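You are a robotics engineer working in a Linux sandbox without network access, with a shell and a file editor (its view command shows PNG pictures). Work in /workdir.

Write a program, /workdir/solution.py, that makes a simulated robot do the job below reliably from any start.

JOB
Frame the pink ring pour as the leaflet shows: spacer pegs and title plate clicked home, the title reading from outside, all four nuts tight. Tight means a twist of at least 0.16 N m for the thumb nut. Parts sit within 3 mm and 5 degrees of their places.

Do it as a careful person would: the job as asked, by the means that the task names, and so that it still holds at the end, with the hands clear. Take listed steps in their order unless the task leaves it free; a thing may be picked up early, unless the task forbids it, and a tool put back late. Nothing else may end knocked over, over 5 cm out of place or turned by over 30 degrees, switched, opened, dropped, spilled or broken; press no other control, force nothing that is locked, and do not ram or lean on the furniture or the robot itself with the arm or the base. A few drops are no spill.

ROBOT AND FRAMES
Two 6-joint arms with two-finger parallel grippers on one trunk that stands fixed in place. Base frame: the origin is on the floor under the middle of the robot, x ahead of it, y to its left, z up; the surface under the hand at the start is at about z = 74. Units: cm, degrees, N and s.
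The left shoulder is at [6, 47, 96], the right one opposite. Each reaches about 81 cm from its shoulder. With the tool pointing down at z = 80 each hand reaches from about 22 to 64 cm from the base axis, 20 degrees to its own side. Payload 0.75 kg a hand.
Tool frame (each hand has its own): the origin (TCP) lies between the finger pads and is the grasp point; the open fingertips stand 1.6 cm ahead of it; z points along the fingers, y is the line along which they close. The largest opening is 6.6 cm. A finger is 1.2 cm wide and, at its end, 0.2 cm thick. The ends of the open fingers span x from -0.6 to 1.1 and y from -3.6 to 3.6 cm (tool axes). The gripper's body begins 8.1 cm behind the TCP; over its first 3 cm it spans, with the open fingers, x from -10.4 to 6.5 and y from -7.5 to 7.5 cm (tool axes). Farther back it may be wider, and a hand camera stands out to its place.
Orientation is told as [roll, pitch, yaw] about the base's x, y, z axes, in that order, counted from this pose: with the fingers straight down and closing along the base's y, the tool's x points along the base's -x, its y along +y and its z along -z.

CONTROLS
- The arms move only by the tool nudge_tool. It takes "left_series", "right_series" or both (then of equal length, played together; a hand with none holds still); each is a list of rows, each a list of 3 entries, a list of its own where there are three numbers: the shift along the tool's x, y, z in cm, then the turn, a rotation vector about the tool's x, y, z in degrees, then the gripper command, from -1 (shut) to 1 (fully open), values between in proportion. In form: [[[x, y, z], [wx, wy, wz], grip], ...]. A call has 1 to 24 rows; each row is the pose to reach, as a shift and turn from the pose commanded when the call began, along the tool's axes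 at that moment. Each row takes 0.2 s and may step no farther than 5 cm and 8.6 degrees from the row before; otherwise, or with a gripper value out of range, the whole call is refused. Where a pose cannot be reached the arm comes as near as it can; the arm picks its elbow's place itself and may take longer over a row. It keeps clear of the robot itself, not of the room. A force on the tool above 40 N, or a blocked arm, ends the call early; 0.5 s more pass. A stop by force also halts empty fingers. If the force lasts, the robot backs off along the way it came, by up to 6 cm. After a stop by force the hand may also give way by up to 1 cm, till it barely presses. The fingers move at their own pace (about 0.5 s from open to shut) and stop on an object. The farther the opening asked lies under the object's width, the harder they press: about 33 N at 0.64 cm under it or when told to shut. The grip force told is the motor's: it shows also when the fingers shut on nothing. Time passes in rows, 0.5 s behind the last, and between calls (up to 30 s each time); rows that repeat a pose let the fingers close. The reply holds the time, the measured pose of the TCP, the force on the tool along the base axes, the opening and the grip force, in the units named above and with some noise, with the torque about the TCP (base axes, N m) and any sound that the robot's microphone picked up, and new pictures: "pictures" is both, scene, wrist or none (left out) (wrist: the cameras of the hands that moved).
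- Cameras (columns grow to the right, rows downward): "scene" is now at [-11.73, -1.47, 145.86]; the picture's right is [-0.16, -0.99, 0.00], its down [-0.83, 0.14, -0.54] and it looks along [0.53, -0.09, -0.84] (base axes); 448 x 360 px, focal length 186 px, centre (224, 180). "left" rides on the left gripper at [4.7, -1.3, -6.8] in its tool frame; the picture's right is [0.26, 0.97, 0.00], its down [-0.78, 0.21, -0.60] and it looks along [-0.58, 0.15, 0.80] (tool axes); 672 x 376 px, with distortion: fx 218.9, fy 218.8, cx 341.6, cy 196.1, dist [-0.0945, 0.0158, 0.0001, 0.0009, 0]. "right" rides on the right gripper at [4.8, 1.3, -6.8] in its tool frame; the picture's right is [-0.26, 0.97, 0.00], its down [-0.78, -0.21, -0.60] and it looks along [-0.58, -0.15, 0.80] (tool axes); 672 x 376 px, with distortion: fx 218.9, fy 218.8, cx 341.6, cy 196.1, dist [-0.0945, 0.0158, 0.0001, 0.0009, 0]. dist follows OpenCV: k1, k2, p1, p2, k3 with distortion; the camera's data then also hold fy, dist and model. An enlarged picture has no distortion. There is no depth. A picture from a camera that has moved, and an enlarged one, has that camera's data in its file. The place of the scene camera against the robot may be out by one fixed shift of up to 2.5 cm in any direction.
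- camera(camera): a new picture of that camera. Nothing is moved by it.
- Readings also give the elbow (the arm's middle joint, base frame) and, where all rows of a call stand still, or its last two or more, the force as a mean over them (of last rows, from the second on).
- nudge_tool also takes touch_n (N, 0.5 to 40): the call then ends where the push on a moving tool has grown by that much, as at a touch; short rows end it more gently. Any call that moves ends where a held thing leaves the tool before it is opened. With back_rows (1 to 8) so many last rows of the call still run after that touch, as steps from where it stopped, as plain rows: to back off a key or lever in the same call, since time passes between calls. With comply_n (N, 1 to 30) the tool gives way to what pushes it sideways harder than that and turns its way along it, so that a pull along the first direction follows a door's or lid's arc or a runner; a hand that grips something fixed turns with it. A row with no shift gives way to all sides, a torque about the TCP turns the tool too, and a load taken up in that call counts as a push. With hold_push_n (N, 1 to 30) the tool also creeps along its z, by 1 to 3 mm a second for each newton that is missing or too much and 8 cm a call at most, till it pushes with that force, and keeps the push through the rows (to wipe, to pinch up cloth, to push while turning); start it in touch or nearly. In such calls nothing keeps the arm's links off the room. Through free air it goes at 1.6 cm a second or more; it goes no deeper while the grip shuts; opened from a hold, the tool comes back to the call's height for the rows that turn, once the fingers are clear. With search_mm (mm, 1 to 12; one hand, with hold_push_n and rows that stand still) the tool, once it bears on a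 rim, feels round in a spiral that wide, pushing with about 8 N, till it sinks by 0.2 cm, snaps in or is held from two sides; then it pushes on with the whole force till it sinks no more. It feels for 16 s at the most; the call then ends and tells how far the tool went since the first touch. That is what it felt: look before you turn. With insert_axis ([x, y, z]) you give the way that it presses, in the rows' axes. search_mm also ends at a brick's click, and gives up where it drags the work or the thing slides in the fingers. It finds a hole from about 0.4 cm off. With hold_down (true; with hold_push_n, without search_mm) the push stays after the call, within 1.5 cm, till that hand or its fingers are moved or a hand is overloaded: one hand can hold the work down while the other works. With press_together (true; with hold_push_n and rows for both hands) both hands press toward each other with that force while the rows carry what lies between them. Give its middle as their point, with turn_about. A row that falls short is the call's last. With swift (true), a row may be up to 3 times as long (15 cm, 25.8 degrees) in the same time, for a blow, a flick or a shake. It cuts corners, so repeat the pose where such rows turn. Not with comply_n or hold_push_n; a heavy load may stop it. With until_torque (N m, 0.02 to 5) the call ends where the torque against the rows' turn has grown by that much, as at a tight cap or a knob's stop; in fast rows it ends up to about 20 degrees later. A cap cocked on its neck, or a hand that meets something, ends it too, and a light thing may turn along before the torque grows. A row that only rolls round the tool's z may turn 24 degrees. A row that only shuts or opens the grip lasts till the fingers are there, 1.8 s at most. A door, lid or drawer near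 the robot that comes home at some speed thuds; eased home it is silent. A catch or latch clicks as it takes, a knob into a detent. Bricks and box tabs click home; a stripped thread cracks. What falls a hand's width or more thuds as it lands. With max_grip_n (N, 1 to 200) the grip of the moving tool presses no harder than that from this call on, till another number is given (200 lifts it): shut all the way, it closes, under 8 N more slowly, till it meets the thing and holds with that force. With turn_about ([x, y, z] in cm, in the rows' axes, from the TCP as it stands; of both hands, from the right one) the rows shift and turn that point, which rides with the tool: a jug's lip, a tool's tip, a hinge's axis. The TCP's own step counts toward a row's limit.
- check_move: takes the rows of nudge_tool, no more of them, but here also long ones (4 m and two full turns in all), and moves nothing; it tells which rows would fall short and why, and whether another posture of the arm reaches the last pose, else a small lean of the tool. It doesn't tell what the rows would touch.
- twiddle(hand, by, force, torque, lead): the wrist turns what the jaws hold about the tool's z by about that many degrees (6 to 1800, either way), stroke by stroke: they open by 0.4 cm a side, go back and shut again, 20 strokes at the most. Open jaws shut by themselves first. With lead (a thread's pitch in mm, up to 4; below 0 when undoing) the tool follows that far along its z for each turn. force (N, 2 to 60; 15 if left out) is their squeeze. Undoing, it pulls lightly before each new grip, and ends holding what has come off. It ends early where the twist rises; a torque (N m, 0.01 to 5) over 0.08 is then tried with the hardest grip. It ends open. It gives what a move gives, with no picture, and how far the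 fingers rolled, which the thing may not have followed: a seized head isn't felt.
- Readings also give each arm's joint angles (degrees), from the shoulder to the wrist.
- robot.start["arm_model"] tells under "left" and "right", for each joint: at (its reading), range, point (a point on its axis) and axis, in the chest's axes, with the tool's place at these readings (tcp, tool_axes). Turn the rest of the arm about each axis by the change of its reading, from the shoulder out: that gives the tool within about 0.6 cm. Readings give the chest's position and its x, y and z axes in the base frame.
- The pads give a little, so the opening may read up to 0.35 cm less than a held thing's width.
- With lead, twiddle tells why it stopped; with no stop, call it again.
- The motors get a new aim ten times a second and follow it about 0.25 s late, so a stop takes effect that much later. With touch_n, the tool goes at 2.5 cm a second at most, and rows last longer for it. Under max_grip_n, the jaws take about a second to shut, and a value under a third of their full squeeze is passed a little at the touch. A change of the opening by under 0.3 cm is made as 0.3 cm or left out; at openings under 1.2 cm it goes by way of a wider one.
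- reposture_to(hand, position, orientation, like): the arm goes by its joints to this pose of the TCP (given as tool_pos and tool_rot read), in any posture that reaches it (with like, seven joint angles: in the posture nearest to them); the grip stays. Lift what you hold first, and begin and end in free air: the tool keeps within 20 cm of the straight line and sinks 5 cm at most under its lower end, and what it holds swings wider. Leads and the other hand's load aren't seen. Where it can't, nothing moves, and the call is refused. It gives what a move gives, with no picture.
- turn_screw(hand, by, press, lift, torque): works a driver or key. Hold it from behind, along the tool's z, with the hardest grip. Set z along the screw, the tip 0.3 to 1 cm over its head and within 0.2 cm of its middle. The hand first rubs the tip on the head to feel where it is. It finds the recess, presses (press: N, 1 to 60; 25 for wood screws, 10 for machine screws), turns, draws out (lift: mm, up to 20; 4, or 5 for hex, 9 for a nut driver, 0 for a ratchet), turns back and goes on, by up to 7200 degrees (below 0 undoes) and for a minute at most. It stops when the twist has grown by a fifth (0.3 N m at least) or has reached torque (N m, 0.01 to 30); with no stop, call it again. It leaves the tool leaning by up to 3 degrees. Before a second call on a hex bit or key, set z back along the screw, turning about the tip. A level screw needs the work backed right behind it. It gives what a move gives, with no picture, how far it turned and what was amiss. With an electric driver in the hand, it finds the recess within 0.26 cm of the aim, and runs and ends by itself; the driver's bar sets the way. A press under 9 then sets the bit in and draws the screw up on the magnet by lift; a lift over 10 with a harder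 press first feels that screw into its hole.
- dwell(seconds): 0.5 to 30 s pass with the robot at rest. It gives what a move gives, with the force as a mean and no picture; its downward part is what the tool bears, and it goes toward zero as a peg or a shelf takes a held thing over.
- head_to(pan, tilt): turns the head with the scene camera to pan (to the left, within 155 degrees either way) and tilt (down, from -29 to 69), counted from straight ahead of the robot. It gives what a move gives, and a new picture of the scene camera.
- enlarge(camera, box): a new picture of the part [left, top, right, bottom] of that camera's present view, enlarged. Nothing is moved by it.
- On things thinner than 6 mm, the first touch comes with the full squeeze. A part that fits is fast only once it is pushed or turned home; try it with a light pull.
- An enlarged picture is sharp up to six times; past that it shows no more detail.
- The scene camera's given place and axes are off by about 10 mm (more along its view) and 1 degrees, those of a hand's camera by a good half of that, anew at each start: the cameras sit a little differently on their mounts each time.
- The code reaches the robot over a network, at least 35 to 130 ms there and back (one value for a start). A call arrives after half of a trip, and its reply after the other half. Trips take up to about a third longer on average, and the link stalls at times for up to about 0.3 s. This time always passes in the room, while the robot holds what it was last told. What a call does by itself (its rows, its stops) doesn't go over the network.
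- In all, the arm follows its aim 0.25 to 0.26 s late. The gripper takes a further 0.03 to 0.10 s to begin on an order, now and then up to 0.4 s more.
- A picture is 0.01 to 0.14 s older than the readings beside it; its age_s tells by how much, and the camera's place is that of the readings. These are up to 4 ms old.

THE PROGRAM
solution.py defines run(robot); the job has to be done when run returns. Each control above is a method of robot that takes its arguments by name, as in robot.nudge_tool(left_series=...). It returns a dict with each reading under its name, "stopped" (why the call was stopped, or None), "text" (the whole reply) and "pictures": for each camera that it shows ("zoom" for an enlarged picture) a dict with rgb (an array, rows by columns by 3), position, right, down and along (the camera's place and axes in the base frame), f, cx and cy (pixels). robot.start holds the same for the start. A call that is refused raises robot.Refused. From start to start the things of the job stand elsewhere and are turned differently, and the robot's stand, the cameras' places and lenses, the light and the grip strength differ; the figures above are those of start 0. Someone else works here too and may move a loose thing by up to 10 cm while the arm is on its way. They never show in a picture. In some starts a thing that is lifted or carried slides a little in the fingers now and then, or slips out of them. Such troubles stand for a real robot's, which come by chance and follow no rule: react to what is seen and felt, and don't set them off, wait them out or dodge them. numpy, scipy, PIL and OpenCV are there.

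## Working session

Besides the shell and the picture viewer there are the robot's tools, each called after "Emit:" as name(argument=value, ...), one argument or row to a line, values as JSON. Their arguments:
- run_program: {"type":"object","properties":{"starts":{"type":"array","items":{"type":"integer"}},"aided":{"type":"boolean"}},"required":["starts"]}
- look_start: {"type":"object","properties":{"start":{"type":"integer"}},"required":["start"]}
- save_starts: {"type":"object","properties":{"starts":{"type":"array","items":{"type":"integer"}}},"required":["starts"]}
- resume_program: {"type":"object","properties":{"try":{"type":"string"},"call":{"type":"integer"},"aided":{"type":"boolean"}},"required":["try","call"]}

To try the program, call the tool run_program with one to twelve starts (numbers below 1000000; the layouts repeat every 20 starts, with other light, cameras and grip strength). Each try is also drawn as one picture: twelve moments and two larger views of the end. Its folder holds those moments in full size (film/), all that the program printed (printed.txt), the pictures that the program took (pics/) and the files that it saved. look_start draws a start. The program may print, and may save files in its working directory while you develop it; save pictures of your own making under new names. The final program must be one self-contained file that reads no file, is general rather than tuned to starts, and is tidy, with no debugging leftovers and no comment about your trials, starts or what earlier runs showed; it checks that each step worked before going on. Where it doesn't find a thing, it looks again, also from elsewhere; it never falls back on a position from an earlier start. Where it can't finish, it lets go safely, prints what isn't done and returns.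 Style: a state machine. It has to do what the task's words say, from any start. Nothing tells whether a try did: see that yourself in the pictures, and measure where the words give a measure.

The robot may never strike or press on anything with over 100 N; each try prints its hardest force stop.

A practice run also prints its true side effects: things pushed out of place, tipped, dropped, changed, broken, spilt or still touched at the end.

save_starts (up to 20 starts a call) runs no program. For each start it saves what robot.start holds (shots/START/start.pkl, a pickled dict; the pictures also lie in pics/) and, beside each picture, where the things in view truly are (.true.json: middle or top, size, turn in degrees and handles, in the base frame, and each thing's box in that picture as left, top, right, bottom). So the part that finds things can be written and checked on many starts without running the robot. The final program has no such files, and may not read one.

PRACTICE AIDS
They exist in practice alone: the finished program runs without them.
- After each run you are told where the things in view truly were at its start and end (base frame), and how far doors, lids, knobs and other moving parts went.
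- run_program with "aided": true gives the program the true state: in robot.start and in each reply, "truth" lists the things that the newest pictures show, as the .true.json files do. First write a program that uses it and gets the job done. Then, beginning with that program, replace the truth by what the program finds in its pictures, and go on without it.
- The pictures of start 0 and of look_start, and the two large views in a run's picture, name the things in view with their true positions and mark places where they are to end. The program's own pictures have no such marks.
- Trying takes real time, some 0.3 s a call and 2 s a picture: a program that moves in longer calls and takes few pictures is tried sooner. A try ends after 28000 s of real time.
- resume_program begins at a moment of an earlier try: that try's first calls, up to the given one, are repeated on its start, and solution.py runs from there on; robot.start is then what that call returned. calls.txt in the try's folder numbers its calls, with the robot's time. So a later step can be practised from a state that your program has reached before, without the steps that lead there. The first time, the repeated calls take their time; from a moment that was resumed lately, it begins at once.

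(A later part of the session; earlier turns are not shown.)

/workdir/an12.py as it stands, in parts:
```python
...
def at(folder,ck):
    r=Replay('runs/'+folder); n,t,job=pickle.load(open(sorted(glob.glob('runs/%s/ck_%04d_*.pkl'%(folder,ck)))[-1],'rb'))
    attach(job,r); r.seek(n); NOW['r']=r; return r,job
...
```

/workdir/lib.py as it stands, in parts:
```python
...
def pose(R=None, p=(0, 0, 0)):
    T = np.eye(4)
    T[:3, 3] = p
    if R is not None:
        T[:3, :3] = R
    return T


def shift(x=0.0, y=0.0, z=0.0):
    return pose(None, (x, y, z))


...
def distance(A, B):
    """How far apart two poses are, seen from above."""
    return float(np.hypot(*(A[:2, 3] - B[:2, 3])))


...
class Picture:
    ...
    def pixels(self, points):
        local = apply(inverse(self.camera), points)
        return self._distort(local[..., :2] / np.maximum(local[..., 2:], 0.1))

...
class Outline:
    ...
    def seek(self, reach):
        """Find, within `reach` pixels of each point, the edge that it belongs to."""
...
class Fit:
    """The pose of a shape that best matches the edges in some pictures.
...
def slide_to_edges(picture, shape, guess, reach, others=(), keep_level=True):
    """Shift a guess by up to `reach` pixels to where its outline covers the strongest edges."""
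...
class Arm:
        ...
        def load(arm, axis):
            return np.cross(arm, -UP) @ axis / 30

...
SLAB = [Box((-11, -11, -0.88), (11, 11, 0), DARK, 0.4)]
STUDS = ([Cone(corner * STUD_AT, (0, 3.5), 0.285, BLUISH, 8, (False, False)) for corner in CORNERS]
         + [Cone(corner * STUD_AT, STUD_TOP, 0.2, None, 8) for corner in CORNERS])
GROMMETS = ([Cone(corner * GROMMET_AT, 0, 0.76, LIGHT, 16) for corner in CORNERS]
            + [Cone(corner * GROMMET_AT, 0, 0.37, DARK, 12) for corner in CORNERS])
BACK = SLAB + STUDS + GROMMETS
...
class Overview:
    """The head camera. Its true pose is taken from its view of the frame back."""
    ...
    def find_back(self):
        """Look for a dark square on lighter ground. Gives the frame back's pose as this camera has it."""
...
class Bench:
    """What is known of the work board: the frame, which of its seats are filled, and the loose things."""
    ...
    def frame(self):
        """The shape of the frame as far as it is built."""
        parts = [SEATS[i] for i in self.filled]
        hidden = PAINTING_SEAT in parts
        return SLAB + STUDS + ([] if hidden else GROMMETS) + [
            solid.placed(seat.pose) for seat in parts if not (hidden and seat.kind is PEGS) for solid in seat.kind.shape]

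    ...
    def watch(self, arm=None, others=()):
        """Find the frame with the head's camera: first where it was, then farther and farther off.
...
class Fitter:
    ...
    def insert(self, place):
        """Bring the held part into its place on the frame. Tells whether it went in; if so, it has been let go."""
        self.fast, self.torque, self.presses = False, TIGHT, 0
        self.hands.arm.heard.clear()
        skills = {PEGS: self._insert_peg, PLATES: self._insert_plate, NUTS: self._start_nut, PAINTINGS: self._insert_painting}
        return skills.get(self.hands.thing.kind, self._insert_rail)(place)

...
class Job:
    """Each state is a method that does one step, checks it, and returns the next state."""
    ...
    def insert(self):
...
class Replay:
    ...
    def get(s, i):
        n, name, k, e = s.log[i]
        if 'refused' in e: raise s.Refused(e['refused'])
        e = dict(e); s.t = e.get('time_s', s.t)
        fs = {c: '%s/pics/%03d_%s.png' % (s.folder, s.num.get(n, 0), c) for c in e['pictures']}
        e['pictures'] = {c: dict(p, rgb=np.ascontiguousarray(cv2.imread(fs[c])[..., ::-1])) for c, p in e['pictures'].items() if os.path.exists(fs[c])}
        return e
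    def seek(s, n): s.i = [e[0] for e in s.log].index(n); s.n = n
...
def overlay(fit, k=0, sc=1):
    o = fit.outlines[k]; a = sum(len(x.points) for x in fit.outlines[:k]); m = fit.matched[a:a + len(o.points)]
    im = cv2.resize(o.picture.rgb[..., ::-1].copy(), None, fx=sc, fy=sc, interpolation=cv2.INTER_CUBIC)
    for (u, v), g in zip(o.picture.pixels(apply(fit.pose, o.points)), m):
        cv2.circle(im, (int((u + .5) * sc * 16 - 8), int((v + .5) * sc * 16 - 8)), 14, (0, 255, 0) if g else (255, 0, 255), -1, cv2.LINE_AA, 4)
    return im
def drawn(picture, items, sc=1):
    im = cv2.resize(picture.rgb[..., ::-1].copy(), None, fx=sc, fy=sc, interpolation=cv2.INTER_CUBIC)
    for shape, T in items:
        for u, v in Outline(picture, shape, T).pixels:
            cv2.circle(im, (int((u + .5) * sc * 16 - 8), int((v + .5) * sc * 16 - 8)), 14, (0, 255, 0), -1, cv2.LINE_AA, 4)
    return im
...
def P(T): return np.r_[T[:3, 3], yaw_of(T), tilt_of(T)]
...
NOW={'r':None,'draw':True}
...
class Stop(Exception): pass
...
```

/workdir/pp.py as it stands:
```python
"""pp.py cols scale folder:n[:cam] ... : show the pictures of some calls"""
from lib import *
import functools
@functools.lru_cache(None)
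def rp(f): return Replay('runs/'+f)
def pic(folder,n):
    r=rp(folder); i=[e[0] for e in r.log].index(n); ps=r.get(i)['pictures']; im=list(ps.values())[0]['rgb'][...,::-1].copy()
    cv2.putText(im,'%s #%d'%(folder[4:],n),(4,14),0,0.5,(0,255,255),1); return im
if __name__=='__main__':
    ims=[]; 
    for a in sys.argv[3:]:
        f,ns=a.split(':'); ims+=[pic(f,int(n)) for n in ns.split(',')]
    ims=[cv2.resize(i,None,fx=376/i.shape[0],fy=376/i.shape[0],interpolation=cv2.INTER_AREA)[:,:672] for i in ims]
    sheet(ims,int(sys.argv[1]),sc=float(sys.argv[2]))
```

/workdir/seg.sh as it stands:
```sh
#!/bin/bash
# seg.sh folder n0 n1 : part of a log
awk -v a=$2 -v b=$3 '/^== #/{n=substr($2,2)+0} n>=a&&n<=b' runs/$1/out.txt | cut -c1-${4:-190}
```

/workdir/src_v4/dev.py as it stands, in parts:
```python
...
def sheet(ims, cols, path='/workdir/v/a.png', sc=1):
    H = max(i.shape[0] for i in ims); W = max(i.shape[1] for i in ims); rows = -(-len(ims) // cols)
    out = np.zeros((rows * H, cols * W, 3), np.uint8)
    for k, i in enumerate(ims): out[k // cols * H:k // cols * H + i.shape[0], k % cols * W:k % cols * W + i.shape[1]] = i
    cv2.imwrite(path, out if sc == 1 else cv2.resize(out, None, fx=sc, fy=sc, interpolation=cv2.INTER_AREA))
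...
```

```bash
cd /workdir; ./seg.sh 036_start39 215 345 200 | grep -v "watch" | head -90
```

```text
== #219 329s choose
  plan 0.2s back [46.95  4.47 75.81  0.34  0.  ] seat 5 stay True
== #219 329s take
  examine drilled rail #222 q 0.92 [ 49.17 -23.04  74.66  -0.05   1.09] (was [ 49.13 -22.98  74.65   0.01   0.23]) 0.2s
  grasp right #228 tip [ 46.67 -22.95  76.38] miss [0.01 0.06 0.05] rot [-0.19  0.08  0.1 ] F [1.9 1.  5.3] w 2.38
== #229 347s insert
  locate #233 [47.18  4.52 75.77  0.21  0.24] d [ 0.25  0.05 -0.03  0.04  0.24 -0.08]
  held #233 True [ -2.26   0.03   2.82   0.62 178.93  -0.98] w 2.38
    bring #234 h 5.27 -> 5.28 F [ -6.3 -10.8  -1. ]
  lineup 3.81 #243 tip [37.34  2.   80.88] miss [-0.05  0.02 -0.31] rot [-0.26 -0.04 -0.1 ] F [1.2 3.7 4.8] w 2.38
    rub #244 r 0.35 tip [37.44  1.93 80.41] F [-2.2 -0.9  0.6]
    rub #245 r 0.35 tip [37.56  1.68 80.02] F [-2.4 -2.2  0.4]
    feel_down #245 until 3.10 -> 2.94 F [-2.4 -2.2  0.4]
    rub #249 r 0.50 tip [37.54  1.65 79.34] F [ 1.6 -0.5  7.6]
    rub #251 r 0.50 tip [37.68  1.78 79.12] F [ -7.  -12.    9.6]
    rub #253 r 0.50 tip [37.71  1.99 78.66] F [ -5.9 -10.6  11.4]
    rub #255 r 0.50 tip [37.77  2.13 78.3 ] F [ -6.4 -12.8  16.6]
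    rub #257 r 0.50 tip [37.78  2.49 77.63] F [ 1.4  1.8 16.9]
    rub #259 r 0.50 tip [37.83  2.66 77.25] F [-4.  -7.5 18.1]
    feel_down #260 until 0.15 -> 0.14 F [-7.  -8.5 22. ]
== #262 423s verify
  locate #264 [46.94  4.47 75.81  0.29  0.  ] d [0. 0. 0. 0. 0. 0.]
  measured #264 drilled rail [-0.   -0.21  1.39  0.6   4.38] fast False
== #264 423s verify
  locate #268 [46.76  4.22 75.8   1.72  0.07] d [ 0.09  0.02 -0.01  0.07 -0.02  0.02]
  measured #268 drilled rail None fast False
== #268 434s verify
  locate #271 [46.87  4.17 75.8   1.46  0.2 ] d [ 0.21 -0.05 -0.01  0.1   0.17 -0.31]
  measured #271 drilled rail None fast False
verify: the drilled rail is not on its seat
== #271 439s recover
== #272 440s survey
  survey 1.8s upper rail [ 49.1 -28.6  -0. ]; upper rail [ 49.1 -17.3   0. ]; lower rail [ 49.1 -11.7   0. ]; drilled rail [ 36.7   3.9 -83.5]; thumb nut [ 29.7 -25.   -0.3]; thumb nut [ 31.7 -17.   -
== #278 446s choose
  plan 0.3s back [46.7   4.21 75.81  1.65  0.  ] seat 5 stay True
== #278 446s take
  examine drilled rail #280 q 0.54 [ 36.06   4.01  74.8  -83.49   0.2 ] (was [ 36.68   3.89  74.83 -83.54   0.21]) 0.8s
take: the drilled rail is not where it was seen
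== #280 453s recover
== #281 455s survey
  survey 1.8s upper rail [ 49.1 -28.6  -0. ]; upper rail [ 49.1 -17.3   0. ]; lower rail [ 49.2 -11.7   0. ]; drilled rail [ 36.6   4.  -83.5]; thumb nut [ 29.4 -32.6  -0.3]; thumb nut [ 31.7 -17.   -
== #286 458s choose
  plan 0.4s back [46.7   4.21 75.81  1.64  0.  ] seat 5 stay True
== #286 458s take
  examine drilled rail #289 q 0.76 [ 35.82   4.37  74.99 -84.12   0.96] (was [ 36.64   4.03  74.88 -83.52   0.24]) 0.8s
  examine drilled rail #292 q 0.65 [ 36.27   2.44  74.98 -83.41   0.87] (was [ 35.82   4.37  74.99 -84.12   0.96]) 0.8s
take: the drilled rail is not where it was seen
== #292 477s recover
== #293 478s survey
  survey 1.8s upper rail [ 49.1 -28.6  -0. ]; upper rail [ 49.1 -17.3   0. ]; lower rail [ 49.2 -11.7   0. ]; drilled rail [ 36.7   4.1 -83.4]; thumb nut [ 31.7 -17.   -0.3]; thumb nut [ 29.4 -32.6  -
== #298 482s choose
  plan 0.4s back [46.71  4.21 75.81  1.63  0.  ] seat 5 stay True
== #298 482s take
  examine drilled rail #301 q 0.81 [ 35.8    4.28  74.95 -84.25   1.38] (was [ 36.66   4.13  74.82 -83.45   0.24]) 0.7s
  examine drilled rail #304 q 0.76 [ 36.19   3.09  75.03 -83.32   0.65] (was [ 35.8    4.28  74.95 -84.25   1.38]) 0.8s
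  examine drilled rail #307 q 0.83 [ 36.21   3.92  75.2  -83.55   0.58] (was [ 36.19   3.09  75.03 -83.32   0.65]) 0.9s
  grasp right #312 tip [36.62 -0.47 76.99] miss [-0.08  0.1  -0.07] rot [ 0.28  0.13 -0.  ] F [2.1 3.  4.9] w 2.34
== #313 519s insert
  locate #316 [46.8   4.23 75.88  1.11  0.19] d [ 0.01  0.01  0.08  0.19 -0.    0.13]
  held #316 True [ -4.1    0.03   2.92 179.88  -1.53  -1.97] w 2.34
    bring #317 h 5.13 -> 4.96 F [ 5.6  9.9 -2.9]
  lineup 3.57 #327 tip [37.08 -0.45 80.66] miss [ 0.04 -0.1  -0.54] rot [-0.12  0.13 -0.05] F [-1.   0.3 -1.2] w 2.34
    rub #328 r 0.35 tip [37.05 -0.38 80.49] F [ 1.5  2.1 -0.5]
    rub #329 r 0.50 tip [36.98 -0.43 80.04] F [-0.8 -1.6 -0.1]
    feel_down #329 until 3.10 -> 2.95 F [-0.8 -1.6 -0.1]
    rub #332 r 0.50 tip [36.57 -0.35 79.32] F [ 2.7  2.1 -0.1]
    feel_down #337 until 0.15 -> 0.03 F [-0.1 -1.7  1. ]
== #339 562s verify
  locate #341 [46.51  4.08 75.77  0.25  0.44] d [ 0.13  0.04 -0.04 -0.36 -0.26  0.26]
  measured #341 drilled rail [ 0.06 -0.01  0.03 -0.56  0.75] fast False
== #341 562s choose
  plan 1.0s back [ 45.4    1.79  75.81 -89.96   0.  ] seat 6 stay False
== #341 562s make_room
  survey 1.6s upper rail [ 49.1 -28.6  -0. ]; upper rail [ 49.1 -17.3   0. ]; lower rail [ 49.2 -11.7   0. ]; thumb nut [ 29.4 -32.6  -0.3]; thumb nut [ 31.7 -17.   -0.3]; thumb nut [ 36.8 -34.   -0.3
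```

```bash
cd /workdir; python3 - <<'EOF'
from pp import *
f='runs/036_start39/'
ims=[cv2.imread(f+n) for n in ('f_0233_held0.jpg','f_0233_held1.jpg')]+[pic('036_start39',n) for n in (263,264,267,268)]+[cv2.imread(f+n) for n in ('f_0280_ex0.jpg','f_0292_ex0.jpg','f_0307_ex0.jpg')]
ims=[cv2.resize(i,None,fx=376/i.shape[0],fy=376/i.shape[0],interpolation=cv2.INTER_AREA)[:,:672] for i in ims]
sheet(ims,3,sc=0.75)
EOF
```

```text
(no output)
```

View /workdir/v/a.png

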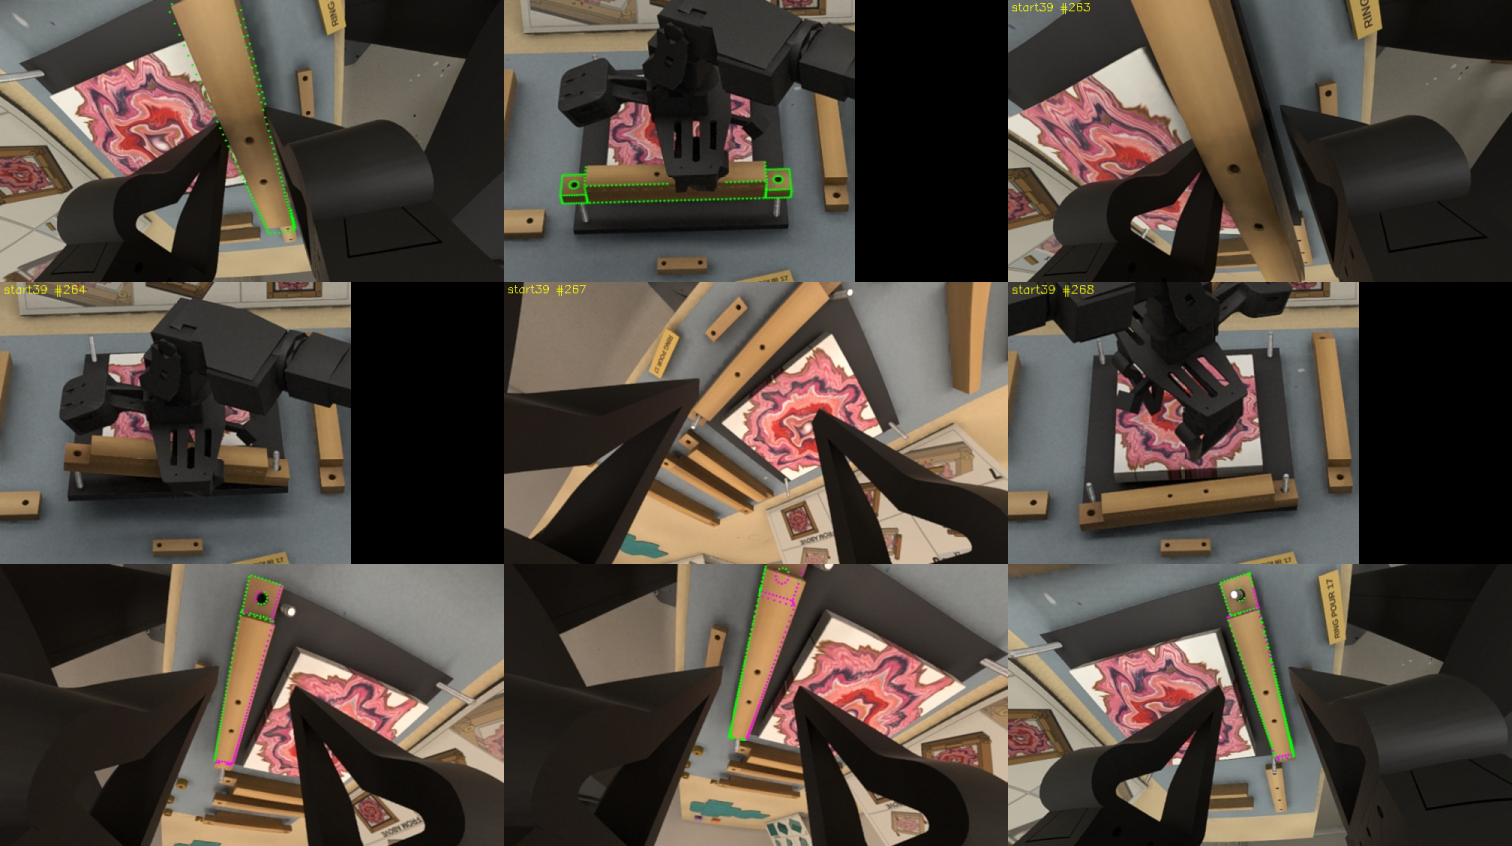

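```bash
cd /workdir; head -20 runs/036_start31/out.txt; python3 - <<'EOF'
from pp import *
r=rp('036_start31')
print([(n,name,k) for n,name,k,e in r.log[1:18] if name in('head_to','camera','enlarge')])
ns=[n for n,name,k,e in r.log[1:18] if name in('camera','enlarge')][:6]
ims=[pic('036_start31',n) for n in ns]
ims=[cv2.resize(i,None,fx=376/i.shape[0],fy=376/i.shape[0],interpolation=cv2.INTER_AREA)[:,:672] for i in ims]
sheet(ims,3,sc=0.9)
EOF
```

```text
== #0 0s prepare
prepare: the frame back is not to be seen
== #7 9s prepare
prepare: the frame back is not to be seen
== #12 12s prepare
  learned left 9 offsets [ 1.21 -0.15 -0.07 -0.07 -2.01 -0.19] back [46.65  3.14 75.73 -1.01  0.  ]
  learned right 9 offsets [ 0.86  0.17 -0.26 -3.06 -0.96  2.36] back [47.33  3.78 75.77 -0.07  0.  ]
== #60 94s survey
  watch #61 True [47.36  3.77 75.77 -0.11  0.  ] 0.0s
  survey 2.1s picture [50.4 27.3 -0.1]; drilled rail [ 49.2 -23.4  -0.2]; upper rail [ 49.2 -29.   -0.2]; lower rail [ 49.3 -12.2  -0.1]; upper rail [ 49.2 -17.8  -0.2]; spacer peg [29.3  0.1 -0.2]; spacer peg [38.8 17.3 -0.2]; spacer peg [30.8 38.5 -0.2]; spacer peg [32.8 29.9 -0.2]; thumb nut [ 29.8 -21.7  -0.2]; thumb nut [ 34.  -20.5  -0.2]; thumb nut [ 29.9 -11.9  -0.2]; thumb nut [ 30.  -30.7  -0.2]; title plate [ 32.1  11.7 144.2]
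== #64 94s choose
  plan 0.5s back [47.36  3.77 75.77 -0.11  0.  ] seat 2 stay True
== #64 94s take
  examine spacer peg #67 q 0.93 [38.58 17.09 76.11 -0.71 36.76] (was [38.77 17.25 76.17 -0.2   0.  ]) 0.3s
  examine spacer peg #70 q 0.95 [38.58 17.08 76.08 -0.81 36.77] (was [38.58 17.09 76.11 -0.71 36.76]) 0.3s
  grasp left #76 tip [38.48 17.6  75.64] miss [-0.1   0.17  0.04] rot [ 0.65  0.06 -0.16] F [-3.8  3.8  2. ] w 2.50
== #77 116s insert
  watch #81 True [47.33  3.77 75.77 -0.11  0.  ] 0.0s
  locate #81 [47.36  3.81 75.78  0.01  0.09] d [0.02 0.04 0.   0.03 0.08 0.13]
  held #81 True [   0.1     0.      0.83 -104.23 -134.35   -0.58] w 2.50
[(5, 'head_to', {'pan': 0, 'tilt': 50}), (6, 'camera', {'camera': 'scene'}), (7, 'enlarge', {'camera': 'scene', 'box': [183, 161, 260, 219]}), (10, 'head_to', {'pan': 0, 'tilt': 42}), (11, 'camera', {'camera': 'scene'}), (12, 'enlarge', {'camera': 'scene', 'box': [179, 187, 260, 248]}), (15, 'head_to', {'pan': 12, 'tilt': 50}), (16, 'camera', {'camera': 'scene'}), (17, 'enlarge', {'camera': 'scene', 'box': [203, 158, 280, 227]})]
```

View /workdir/v/a.png

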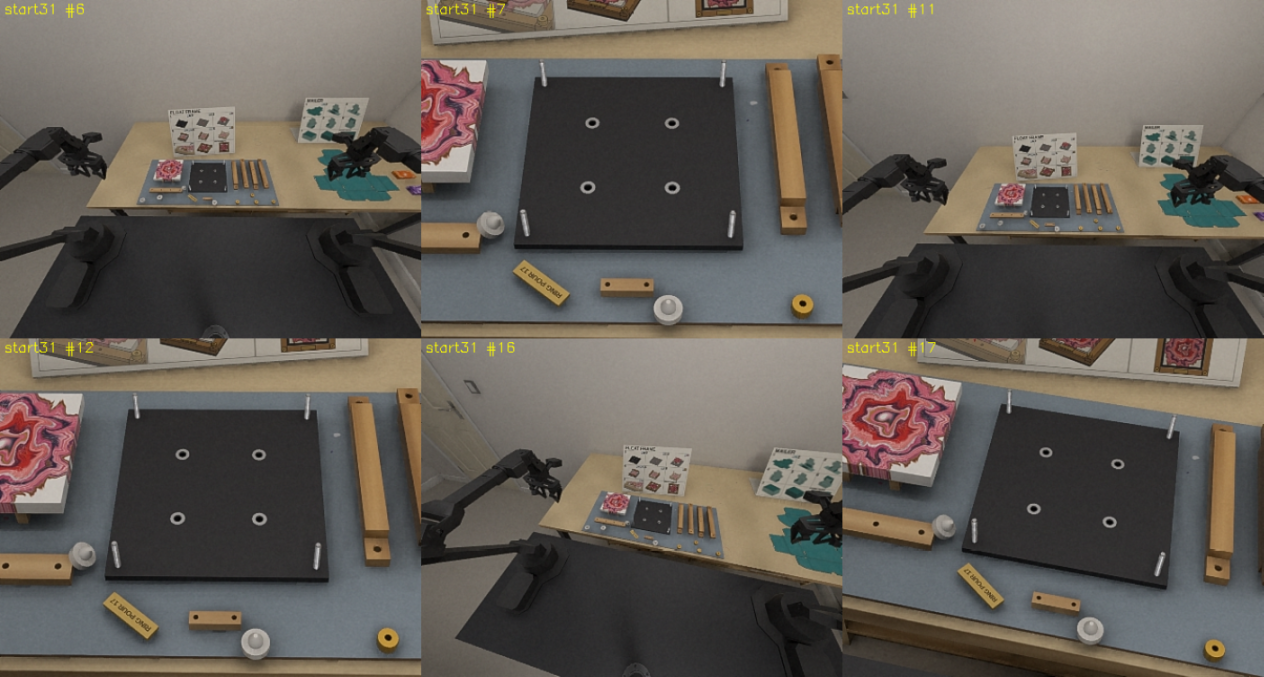

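```bash
cd /workdir; cat > an22.py <<'EOF'
from lib import *
import lib
NOW['draw']=False
def first(folder,k=0):
    r=Replay('runs/'+folder); ns=[n for n,name,a,e in r.log[1:30] if name=='camera' and a.get('camera')=='scene']
    r.seek(ns[k]-1); return r
keepfit=[]
_bb=lib.best_back
def bb(picture,guess,reach,yaws):
    f=_bb(picture,guess,reach,yaws); keepfit.append((picture,guess,f)); return f
lib.best_back=bb
ims=[]
for k in range(3):
    o=Overview(first('036_start31',k))
    try: o.find_back()
    except Setback: pass
    p,g,f=keepfit[-1]; print(P(g),P(f.pose),f.quality)
    ims+=[drawn(p,[(BACK,g)]),overlay(f)]
sheet(ims[::2]+ims[1::2],3,sc=0.8)
for d in sorted(glob.glob('runs/03[56]_start*')):
    o=Overview(first(d[5:]))
    try: o.find_back()
    except Setback: pass
    p,g,f=keepfit[-1]; print(d[5:],'%.2f'%f.quality,p.pixels(f.pose[:3,3])-p.pixels(g[:3,3]),P(f.pose))
EOF
python3 an22.py
```

```text
[44.   1.  75.7  0.   0. ] [46.72  1.59 72.24 -0.99  1.39] 0.6735459662288931
[44.   2.  75.7  0.   0. ] [46.89  1.65 72.51 -0.94  1.21] 0.6735459662288931
[44.   2.  75.7  0.   0. ] [46.95  1.75 72.41 -0.82  1.42] 0.7223264540337712
035_start20 0.82 [-0.43 -2.55] [ 46.2  -11.36  73.22  -0.1    1.47]
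035_start21 0.71 [ 1.66 -3.89] [45.09 10.37 72.13  0.83  0.91]
035_start22 0.89 [ 0.12 -4.41] [47.   -5.16 73.81 -0.25  0.47]
035_start24 0.97 [-2.08 -1.94] [51.21 -7.95 74.56  2.1   0.71]
035_start25 0.95 [3.37 1.89] [50.42  3.66 76.11  0.25  0.62]
035_start26 0.95 [-1.74  1.3 ] [51.39 -7.9  75.05 -0.7   0.55]
035_start29 0.74 [ 1.74 -2.96] [47.83 -8.54 72.53  0.05  1.01]
035_start30 0.93 [-2.13 -2.84] [48.38 -7.96 74.41  0.39  0.88]
035_start34 0.74 [-1.85 -4.69] [43.97  4.22 75.13  0.32  0.72]
035_start35 0.91 [ 2.18 -3.12] [51.33  4.97 73.37  0.18  0.46]
035_start37 0.74 [-0.71 -5.36] [47.49 -6.16 73.34  0.39  0.83]
035_start38 0.93 [-3.62 -5.01] [52.84  8.68 73.1   0.07  0.96]
036_start23 0.95 [ 2.33 -1.19] [44.85 -5.29 74.77 -0.17  0.32]
036_start27 0.95 [ 0.56 -3.02] [47.08 -7.16 74.79 -0.23  1.21]
036_start28 0.95 [-2.11 -7.6 ] [43.68  2.24 74.64 -0.4   0.73]
036_start31 0.67 [-5.56 -0.73] [46.72  1.59 72.24 -0.99  1.39]
036_start32 0.92 [-0.09 -7.9 ] [47.51  3.11 73.71 -1.17  0.91]
036_start33 0.80 [ 3.26 -1.81] [ 48.04 -10.65  73.41   0.04   1.83]
036_start36 0.96 [8.63 2.2 ] [46.15 -5.73 76.44  0.06  0.34]
036_start39 0.73 [-4.74  1.  ] [46.92  3.57 73.07  0.57  2.11]
036_start42 0.93 [ 2.78 -3.51] [47.72 -6.42 74.07  0.29  0.62]
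036_start45 0.96 [-1.02  0.53] [50.92  2.2  72.05  0.2   0.84]
036_start55 0.92 [ 3.56 -5.12] [52.22  3.78 73.83  0.07  0.2 ]
036_start58 0.87 [ 4.79 -3.52] [52.03 10.87 73.82  0.78  1.2 ]
```

View /workdir/v/a.png

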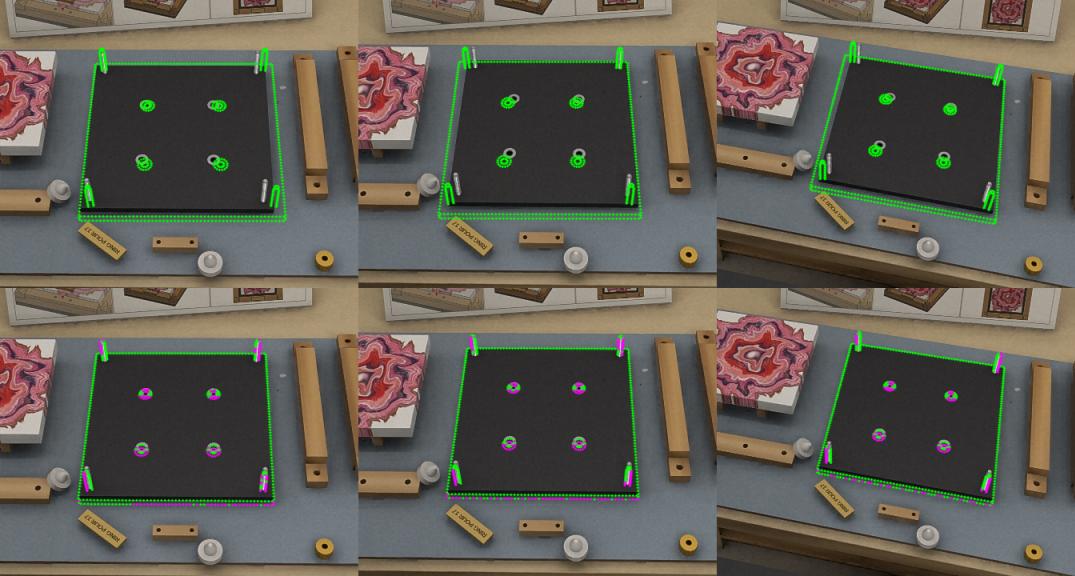

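```bash
cd /workdir; cat > an23.py <<'EOF'
from lib import *
import lib
NOW['draw']=False
def first(folder,k=0):
    r=Replay('runs/'+folder); ns=[n for n,name,a,e in r.log[1:30] if name=='camera' and a.get('camera')=='scene']
    r.seek(ns[k]-1); return r
keepfit=[]
_bb=lib.best_back
def bb(picture,guess,reach,yaws):
    f=_bb(picture,guess,reach,yaws); keepfit.append((picture,guess,f)); return f
lib.best_back=bb
ims=[]
for d in sorted(glob.glob('runs/03[56]_start*')):
    o=Overview(first(d[5:]))
    try: o.find_back()
    except Setback: pass
    p,g,f=keepfit[-1]
    a=Fit([p],STUDS+GROMMETS,f.pose,(3,3,3,5,5,5),(4,3,2),[(SLAB,f.pose@shift(z=-0.2))])
    b=Fit([p],BACK,a.pose,(3,3,3,5,5,5),(2,2,2))
    print(d[5:],'%.2f %.2f %.2f'%(f.quality,a.quality,b.quality),P(f.pose),P(a.pose),P(b.pose))
    if f.quality<0.72: ims+=[overlay(f,0,2)[100:620,250:950],overlay(b,0,2)[100:620,250:950]]
sheet(ims,2,sc=1)
EOF
python3 an23.py
```

```text
035_start20 0.82 0.88 0.95 [ 46.2  -11.36  73.22  -0.1    1.47] [ 46.3  -11.37  73.41  -0.01   0.53] [ 46.28 -11.37  73.42  -0.11   0.6 ]
035_start21 0.71 0.64 0.88 [45.09 10.37 72.13  0.83  0.91] [45.62 10.49 71.71  0.87  1.98] [45.25 10.38 72.24  0.84  0.55]
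035_start22 0.89 0.82 0.89 [47.   -5.16 73.81 -0.25  0.47] [47.04 -5.17 73.78 -0.24  0.44] [47.   -5.16 73.81 -0.25  0.46]
035_start24 0.97 0.94 0.97 [51.21 -7.95 74.56  2.1   0.71] [51.22 -7.95 74.56  2.1   0.68] [51.21 -7.95 74.56  2.09  0.71]
035_start25 0.95 0.89 0.95 [50.42  3.66 76.11  0.25  0.62] [50.41  3.66 76.14  0.25  0.61] [50.42  3.66 76.11  0.25  0.62]
035_start26 0.95 0.90 0.95 [51.39 -7.9  75.05 -0.7   0.55] [51.39 -7.9  75.08 -0.69  0.53] [51.39 -7.9  75.05 -0.7   0.55]
035_start29 0.74 0.87 0.95 [47.83 -8.54 72.53  0.05  1.01] [47.97 -8.55 72.61 -0.04  0.91] [47.98 -8.55 72.57 -0.    0.89]
035_start30 0.93 0.86 0.93 [48.38 -7.96 74.41  0.39  0.88] [48.38 -7.97 74.43  0.35  0.78] [48.38 -7.96 74.41  0.39  0.87]
035_start34 0.74 0.92 0.96 [43.97  4.22 75.13  0.32  0.72] [44.1   4.23 75.27  0.32  0.73] [44.1   4.23 75.24  0.32  0.74]
035_start35 0.91 0.83 0.91 [51.33  4.97 73.37  0.18  0.46] [51.33  4.97 73.38  0.23  0.47] [51.34  4.97 73.36  0.18  0.46]
035_start37 0.74 0.91 0.95 [47.49 -6.16 73.34  0.39  0.83] [47.67 -6.16 73.4   0.31  0.67] [47.67 -6.16 73.39  0.29  0.68]
035_start38 0.93 0.87 0.93 [52.84  8.68 73.1   0.07  0.96] [52.84  8.69 73.11  0.11  1.  ] [52.84  8.68 73.09  0.07  0.97]
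036_start23 0.95 0.91 0.95 [44.85 -5.29 74.77 -0.17  0.32] [44.86 -5.29 74.78 -0.18  0.29] [44.85 -5.29 74.77 -0.17  0.33]
036_start27 0.95 0.90 0.95 [47.08 -7.16 74.79 -0.23  1.21] [47.07 -7.16 74.82 -0.26  1.23] [47.08 -7.16 74.79 -0.23  1.22]
036_start28 0.95 0.90 0.95 [43.68  2.24 74.64 -0.4   0.73] [43.7   2.25 74.64 -0.42  0.71] [43.68  2.24 74.64 -0.4   0.73]
036_start31 0.67 0.54 0.70 [46.72  1.59 72.24 -0.99  1.39] [46.97  1.62 72.17 -1.2   1.92] [46.87  1.62 72.24 -0.99  2.16]
036_start32 0.92 0.85 0.92 [47.51  3.11 73.71 -1.17  0.91] [47.5   3.12 73.74 -1.18  0.99] [47.51  3.11 73.71 -1.17  0.91]
036_start33 0.80 0.89 0.97 [ 48.04 -10.65  73.41   0.04   1.83] [ 48.19 -10.67  73.59  -0.12   0.83] [ 48.11 -10.66  73.66  -0.01   0.93]
036_start36 0.96 0.93 0.96 [46.15 -5.73 76.44  0.06  0.34] [46.13 -5.73 76.47  0.05  0.39] [46.15 -5.73 76.44  0.06  0.34]
036_start39 0.73 0.70 0.66 [46.92  3.57 73.07  0.57  2.11] [46.99  3.59 73.15  0.59  3.12] [46.97  3.58 73.14  0.59  3.3 ]
036_start42 0.93 0.87 0.93 [47.72 -6.42 74.07  0.29  0.62] [47.75 -6.43 74.05  0.26  0.47] [47.72 -6.42 74.07  0.29  0.62]
036_start45 0.96 0.91 0.96 [50.92  2.2  72.05  0.2   0.84] [50.9   2.2  72.09  0.21  0.94] [50.92  2.2  72.05  0.2   0.84]
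036_start55 0.92 0.84 0.92 [52.22  3.78 73.83  0.07  0.2 ] [52.23  3.79 73.84  0.09  0.29] [52.22  3.78 73.83  0.07  0.2 ]
036_start58 0.87 0.70 0.86 [52.03 10.87 73.82  0.78  1.2 ] [52.09 10.93 73.75  1.11  1.56] [52.03 10.87 73.82  0.78  1.2 ]
```

View /workdir/v/a.png

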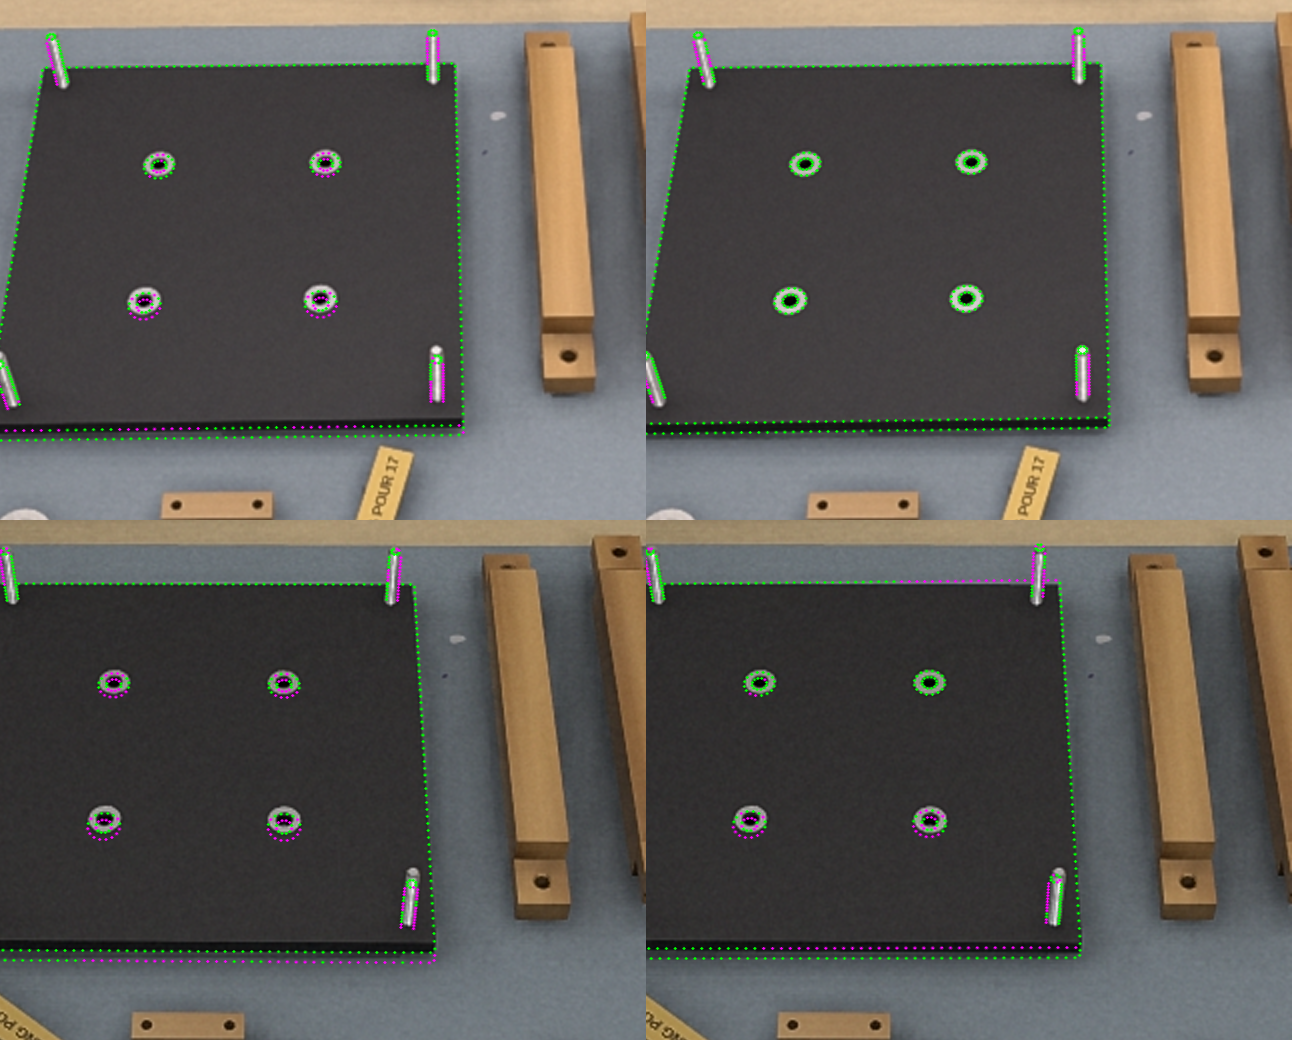

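```bash
cd /workdir; cat > an24.py <<'EOF'
from lib import *
import lib
NOW['draw']=False
def run(folder):
    r=Replay('runs/'+folder); job=Job(r); NOW['r']=r
    ns=[n for n,name,a,e in r.log[1:30] if name=='head_to']
    return r,job
def first(folder,k=0):
    r=Replay('runs/'+folder); ns=[n for n,name,a,e in r.log[1:30] if name=='camera' and a.get('camera')=='scene']
    r.seek(ns[k]-1); return r
keepfit=[]
_bb=lib.best_back
def bb(picture,guess,reach,yaws):
    f=_bb(picture,guess,reach,yaws); keepfit.append((picture,guess,f)); return f
lib.best_back=bb
for d in sorted(glob.glob('runs/03[56]_start*')):
    out=[]
    for cr in (True,False):
        SLAB[0].creases=cr
        o=Overview(first(d[5:]))
        try: o.find_back()
        except Setback: pass
        out.append(keepfit[-1][2])
    print(d[5:],'%.2f %.2f'%(out[0].quality,out[1].quality),P(out[0].pose),P(out[1].pose))
EOF
python3 an24.py
```

```text
035_start20 0.82 0.95 [ 46.2  -11.36  73.22  -0.1    1.47] [ 46.29 -11.38  73.41  -0.11   0.63]
035_start21 0.71 0.87 [45.09 10.37 72.13  0.83  0.91] [45.26 10.38 72.24  0.84  0.61]
035_start22 0.89 0.88 [47.   -5.16 73.81 -0.25  0.47] [47.01 -5.16 73.81 -0.25  0.53]
035_start24 0.97 0.97 [51.21 -7.95 74.56  2.1   0.71] [51.22 -7.95 74.55  2.09  0.76]
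035_start25 0.95 0.94 [50.42  3.66 76.11  0.25  0.62] [50.42  3.66 76.11  0.25  0.57]
035_start26 0.95 0.95 [51.39 -7.9  75.05 -0.7   0.55] [51.4  -7.9  75.06 -0.7   0.5 ]
035_start29 0.74 0.83 [47.83 -8.54 72.53  0.05  1.01] [47.82 -8.54 72.54  0.05  0.99]
035_start30 0.93 0.92 [48.38 -7.96 74.41  0.39  0.88] [48.39 -7.96 74.42  0.38  0.84]
035_start34 0.74 0.95 [43.97  4.22 75.13  0.32  0.72] [44.1   4.23 75.24  0.31  0.77]
035_start35 0.91 0.90 [51.33  4.97 73.37  0.18  0.46] [51.34  4.97 73.37  0.19  0.52]
035_start37 0.74 0.82 [47.49 -6.16 73.34  0.39  0.83] [47.48 -6.16 73.36  0.39  0.74]
035_start38 0.93 0.84 [52.84  8.68 73.1   0.07  0.96] [52.68  8.67 73.05  0.04  1.95]
036_start23 0.95 0.95 [44.85 -5.29 74.77 -0.17  0.32] [44.86 -5.29 74.77 -0.17  0.39]
036_start27 0.95 0.95 [47.08 -7.16 74.79 -0.23  1.21] [47.09 -7.16 74.78 -0.23  1.22]
036_start28 0.95 0.94 [43.68  2.24 74.64 -0.4   0.73] [43.69  2.24 74.64 -0.39  0.8 ]
036_start31 0.67 0.88 [46.72  1.59 72.24 -0.99  1.39] [47.12  1.57 72.15 -0.73  1.15]
036_start32 0.92 0.92 [47.51  3.11 73.71 -1.17  0.91] [47.51  3.11 73.72 -1.17  0.91]
036_start33 0.80 0.96 [ 48.04 -10.65  73.41   0.04   1.83] [ 48.14 -10.66  73.64  -0.02   0.91]
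036_start36 0.96 0.96 [46.15 -5.73 76.44  0.06  0.34] [46.15 -5.73 76.44  0.06  0.3 ]
036_start39 0.73 0.92 [46.92  3.57 73.07  0.57  2.11] [47.27  3.57 73.01  0.8   1.12]
036_start42 0.93 0.93 [47.72 -6.42 74.07  0.29  0.62] [47.73 -6.42 74.07  0.29  0.55]
036_start45 0.96 0.96 [50.92  2.2  72.05  0.2   0.84] [50.92  2.2  72.06  0.19  0.9 ]
036_start55 0.92 0.91 [52.22  3.78 73.83  0.07  0.2 ] [52.23  3.78 73.84  0.07  0.28]
036_start58 0.87 0.85 [52.03 10.87 73.82  0.78  1.2 ] [52.04 10.87 73.82  0.78  1.18]
```

```bash
cd /workdir; cat > an25.py <<'EOF'
from an12 import *
import lib, io, contextlib
NOW['draw']=False
def settled(fit,pictures,shape,freedom,others=(),d=0.25):
    start=fit.pose
    for x,y in ((d,0),(-d,0),(0,d),(0,-d)):
        o=Fit(pictures,shape,shift(x,y)@start,freedom,(3,2,2),others)
        if o.quality>fit.quality+0.01: fit=o
    return fit
rows=[]
def locate(b,arm,wide,others=()):
    picture=b.watch(arm,others); shape=b.frame()
    if picture is None: raise Stop()
    fr=(1.5,1.5,0.02,0.1,0.1,3)
    f0=Fit([picture],shape,b.back,fr,(2,),others); f1=settled(f0,[picture],shape,fr,others)
    fr=(0.3,0.3,0.1,0.3,0.3,0.6)
    fits=[Fit([wide],shape,g,fr,others=others) for g in (b.back,slide_to_edges(wide,shape,b.back,14,others))]
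    g0=max(fits,key=lambda f:f.quality); g1=settled(g0,[wide],shape,fr,others)
    rows.append((NOW['tag'],len(b.filled),f0.quality,f1.quality,distance(f0.pose,f1.pose),g0.quality,g1.quality,distance(g0.pose,g1.pose),distance(f0.pose,g0.pose),distance(f1.pose,g1.pose)))
    raise Stop()
Bench.locate=locate
for d in sorted(glob.glob('runs/036_start*'))[int(sys.argv[1])::2]:
    for f in sorted(glob.glob(d+'/ck_*_insert.pkl')):
        n=int(f.split('ck_')[1][:4]); NOW['tag']=(d[9:],n)
        with contextlib.redirect_stdout(io.StringIO()):
            try:
                r,job=at(d[5:],n); job.insert()
            except (Stop,SystemExit,Setback): pass
pickle.dump(rows,open('v/an25_%s.pkl'%sys.argv[1],'wb'))
EOF
(python3 an25.py 0 & python3 an25.py 1; wait); python3 - <<'EOF'
import pickle,numpy as np
np.set_printoptions(precision=2,suppress=True,linewidth=200)
R=sum((pickle.load(open('/workdir/v/an25_%d.pkl'%k,'rb')) for k in (0,1)),[])
A=np.array([r[2:] for r in R]); print(len(R)); print(np.percentile(A,[5,50,90,100],axis=0))
for r in R:
    if r[4]>0.06 or r[7]>0.06: print(r[0],r[1],np.array(r[2:]))
EOF
```

```text
176
[[0.8  0.8  0.   0.74 0.75 0.   0.02 0.01]
 [0.91 0.92 0.   0.88 0.89 0.   0.06 0.07]
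 [0.96 0.96 0.02 0.95 0.96 0.03 0.14 0.15]
 [0.99 0.99 0.16 1.   1.   0.26 0.3  0.34]]
('start23', 384) 7 [0.88 0.93 0.06 0.74 0.74 0.   0.05 0.01]
('start23', 458) 8 [0.84 0.92 0.06 0.85 0.86 0.11 0.13 0.12]
('start28', 304) 6 [0.91 0.92 0.01 0.88 0.94 0.26 0.13 0.18]
('start28', 619) 10 [0.9  0.9  0.   0.78 0.8  0.1  0.17 0.16]
('start32', 361) 7 [0.78 0.78 0.   0.71 0.78 0.08 0.21 0.14]
('start32', 450) 8 [0.92 0.92 0.   0.9  1.   0.24 0.12 0.14]
('start32', 575) 10 [0.9  0.91 0.04 0.92 0.95 0.08 0.03 0.07]
('start36', 360) 6 [0.96 0.96 0.   0.88 0.91 0.25 0.01 0.25]
('start27', 371) 6 [0.92 0.94 0.   0.88 0.91 0.26 0.07 0.22]
('start33', 390) 7 [0.66 0.75 0.16 0.69 0.69 0.   0.13 0.05]
('start33', 855) 12 [0.84 0.86 0.03 0.76 0.77 0.14 0.04 0.12]
('start33', 941) 13 [0.89 0.89 0.   0.9  0.94 0.14 0.03 0.13]
('start39', 189) 4 [0.95 0.95 0.   0.74 0.81 0.09 0.06 0.12]
('start39', 229) 5 [0.96 0.96 0.   0.9  0.91 0.09 0.25 0.34]
('start39', 424) 7 [0.82 0.82 0.   0.72 0.79 0.09 0.04 0.06]
('start45', 463) 7 [0.84 0.84 0.   0.78 0.79 0.08 0.16 0.25]
('start58', 504) 9 [0.82 0.84 0.06 0.85 0.85 0.   0.17 0.15]
```

```bash
cd /workdir; cat an20.py | head -40; cat st1.py | head -30
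```

```text
from lib import *
for f in sorted(glob.glob('runs/035_start*')):
    L=pickle.load(open(f+'/log.pkl','rb'))
    for i,(n,name,k,e) in enumerate(L):
        if name=='nudge_tool' and k.get('until_torque',0)>0.15:
            a='left' if 'left_series' in k else 'right'
            p=L[i-1][3]; q=L[i+1][3]
            j=lambda x:x[a+'_joint angles'][-1]
            # the stroke before
            s=[x for x in L[i-8:i] if x[2].get('until_torque')==0.1][-1]; si=L.index(s)
            print(f[-2:],n,a[0],'ask %.2f'%k['until_torque'],'turned %5.1f'%abs(j(e)-j(p)),'Tz before %5.2f at stop %5.2f'%(p[a+'_torque'][2],e[a+'_torque'][2]),'w %.2f->%.2f grip %.0f'%(p[a+'_width'],e[a+'_width'],p[a+'_gripper_force']),'| snug after %5.1f Tz %5.2f'%(abs(j(s[3])-j(L[si-1][3])),s[3][a+'_torque'][2]),(e['stopped'] or '')[30:52])
import re,glob,sys
for f in sorted(glob.glob('runs/%s_start*/out.txt'%sys.argv[1])):
    L=open(f).read().split('\n')
    for i,l in enumerate(L):
        if 'h 0.45 ->' in l:
            held=[x for x in L[i-6:i] if 'held' in x][-1]; lu=L[i-1]; loc=[x for x in L[i-8:i] if 'locate' in x][-1]
            m=[x for x in L[i:i+12] if 'measured' in x][0]
            print(f[9:16],l.split()[1],'h',l.split()[5],'Fz',l.split()[-1][:-1],'| held',re.findall(r'-?\d+\.\d*',held)[:3],'dz',re.findall(r'-?\d+\.\d*',loc.split(' d ')[1])[:3],'| lu',lu.split()[1],re.search(r'miss (\[.*?\])',lu).group(1),'|',m[m.index('nut')+4:][:22])
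```

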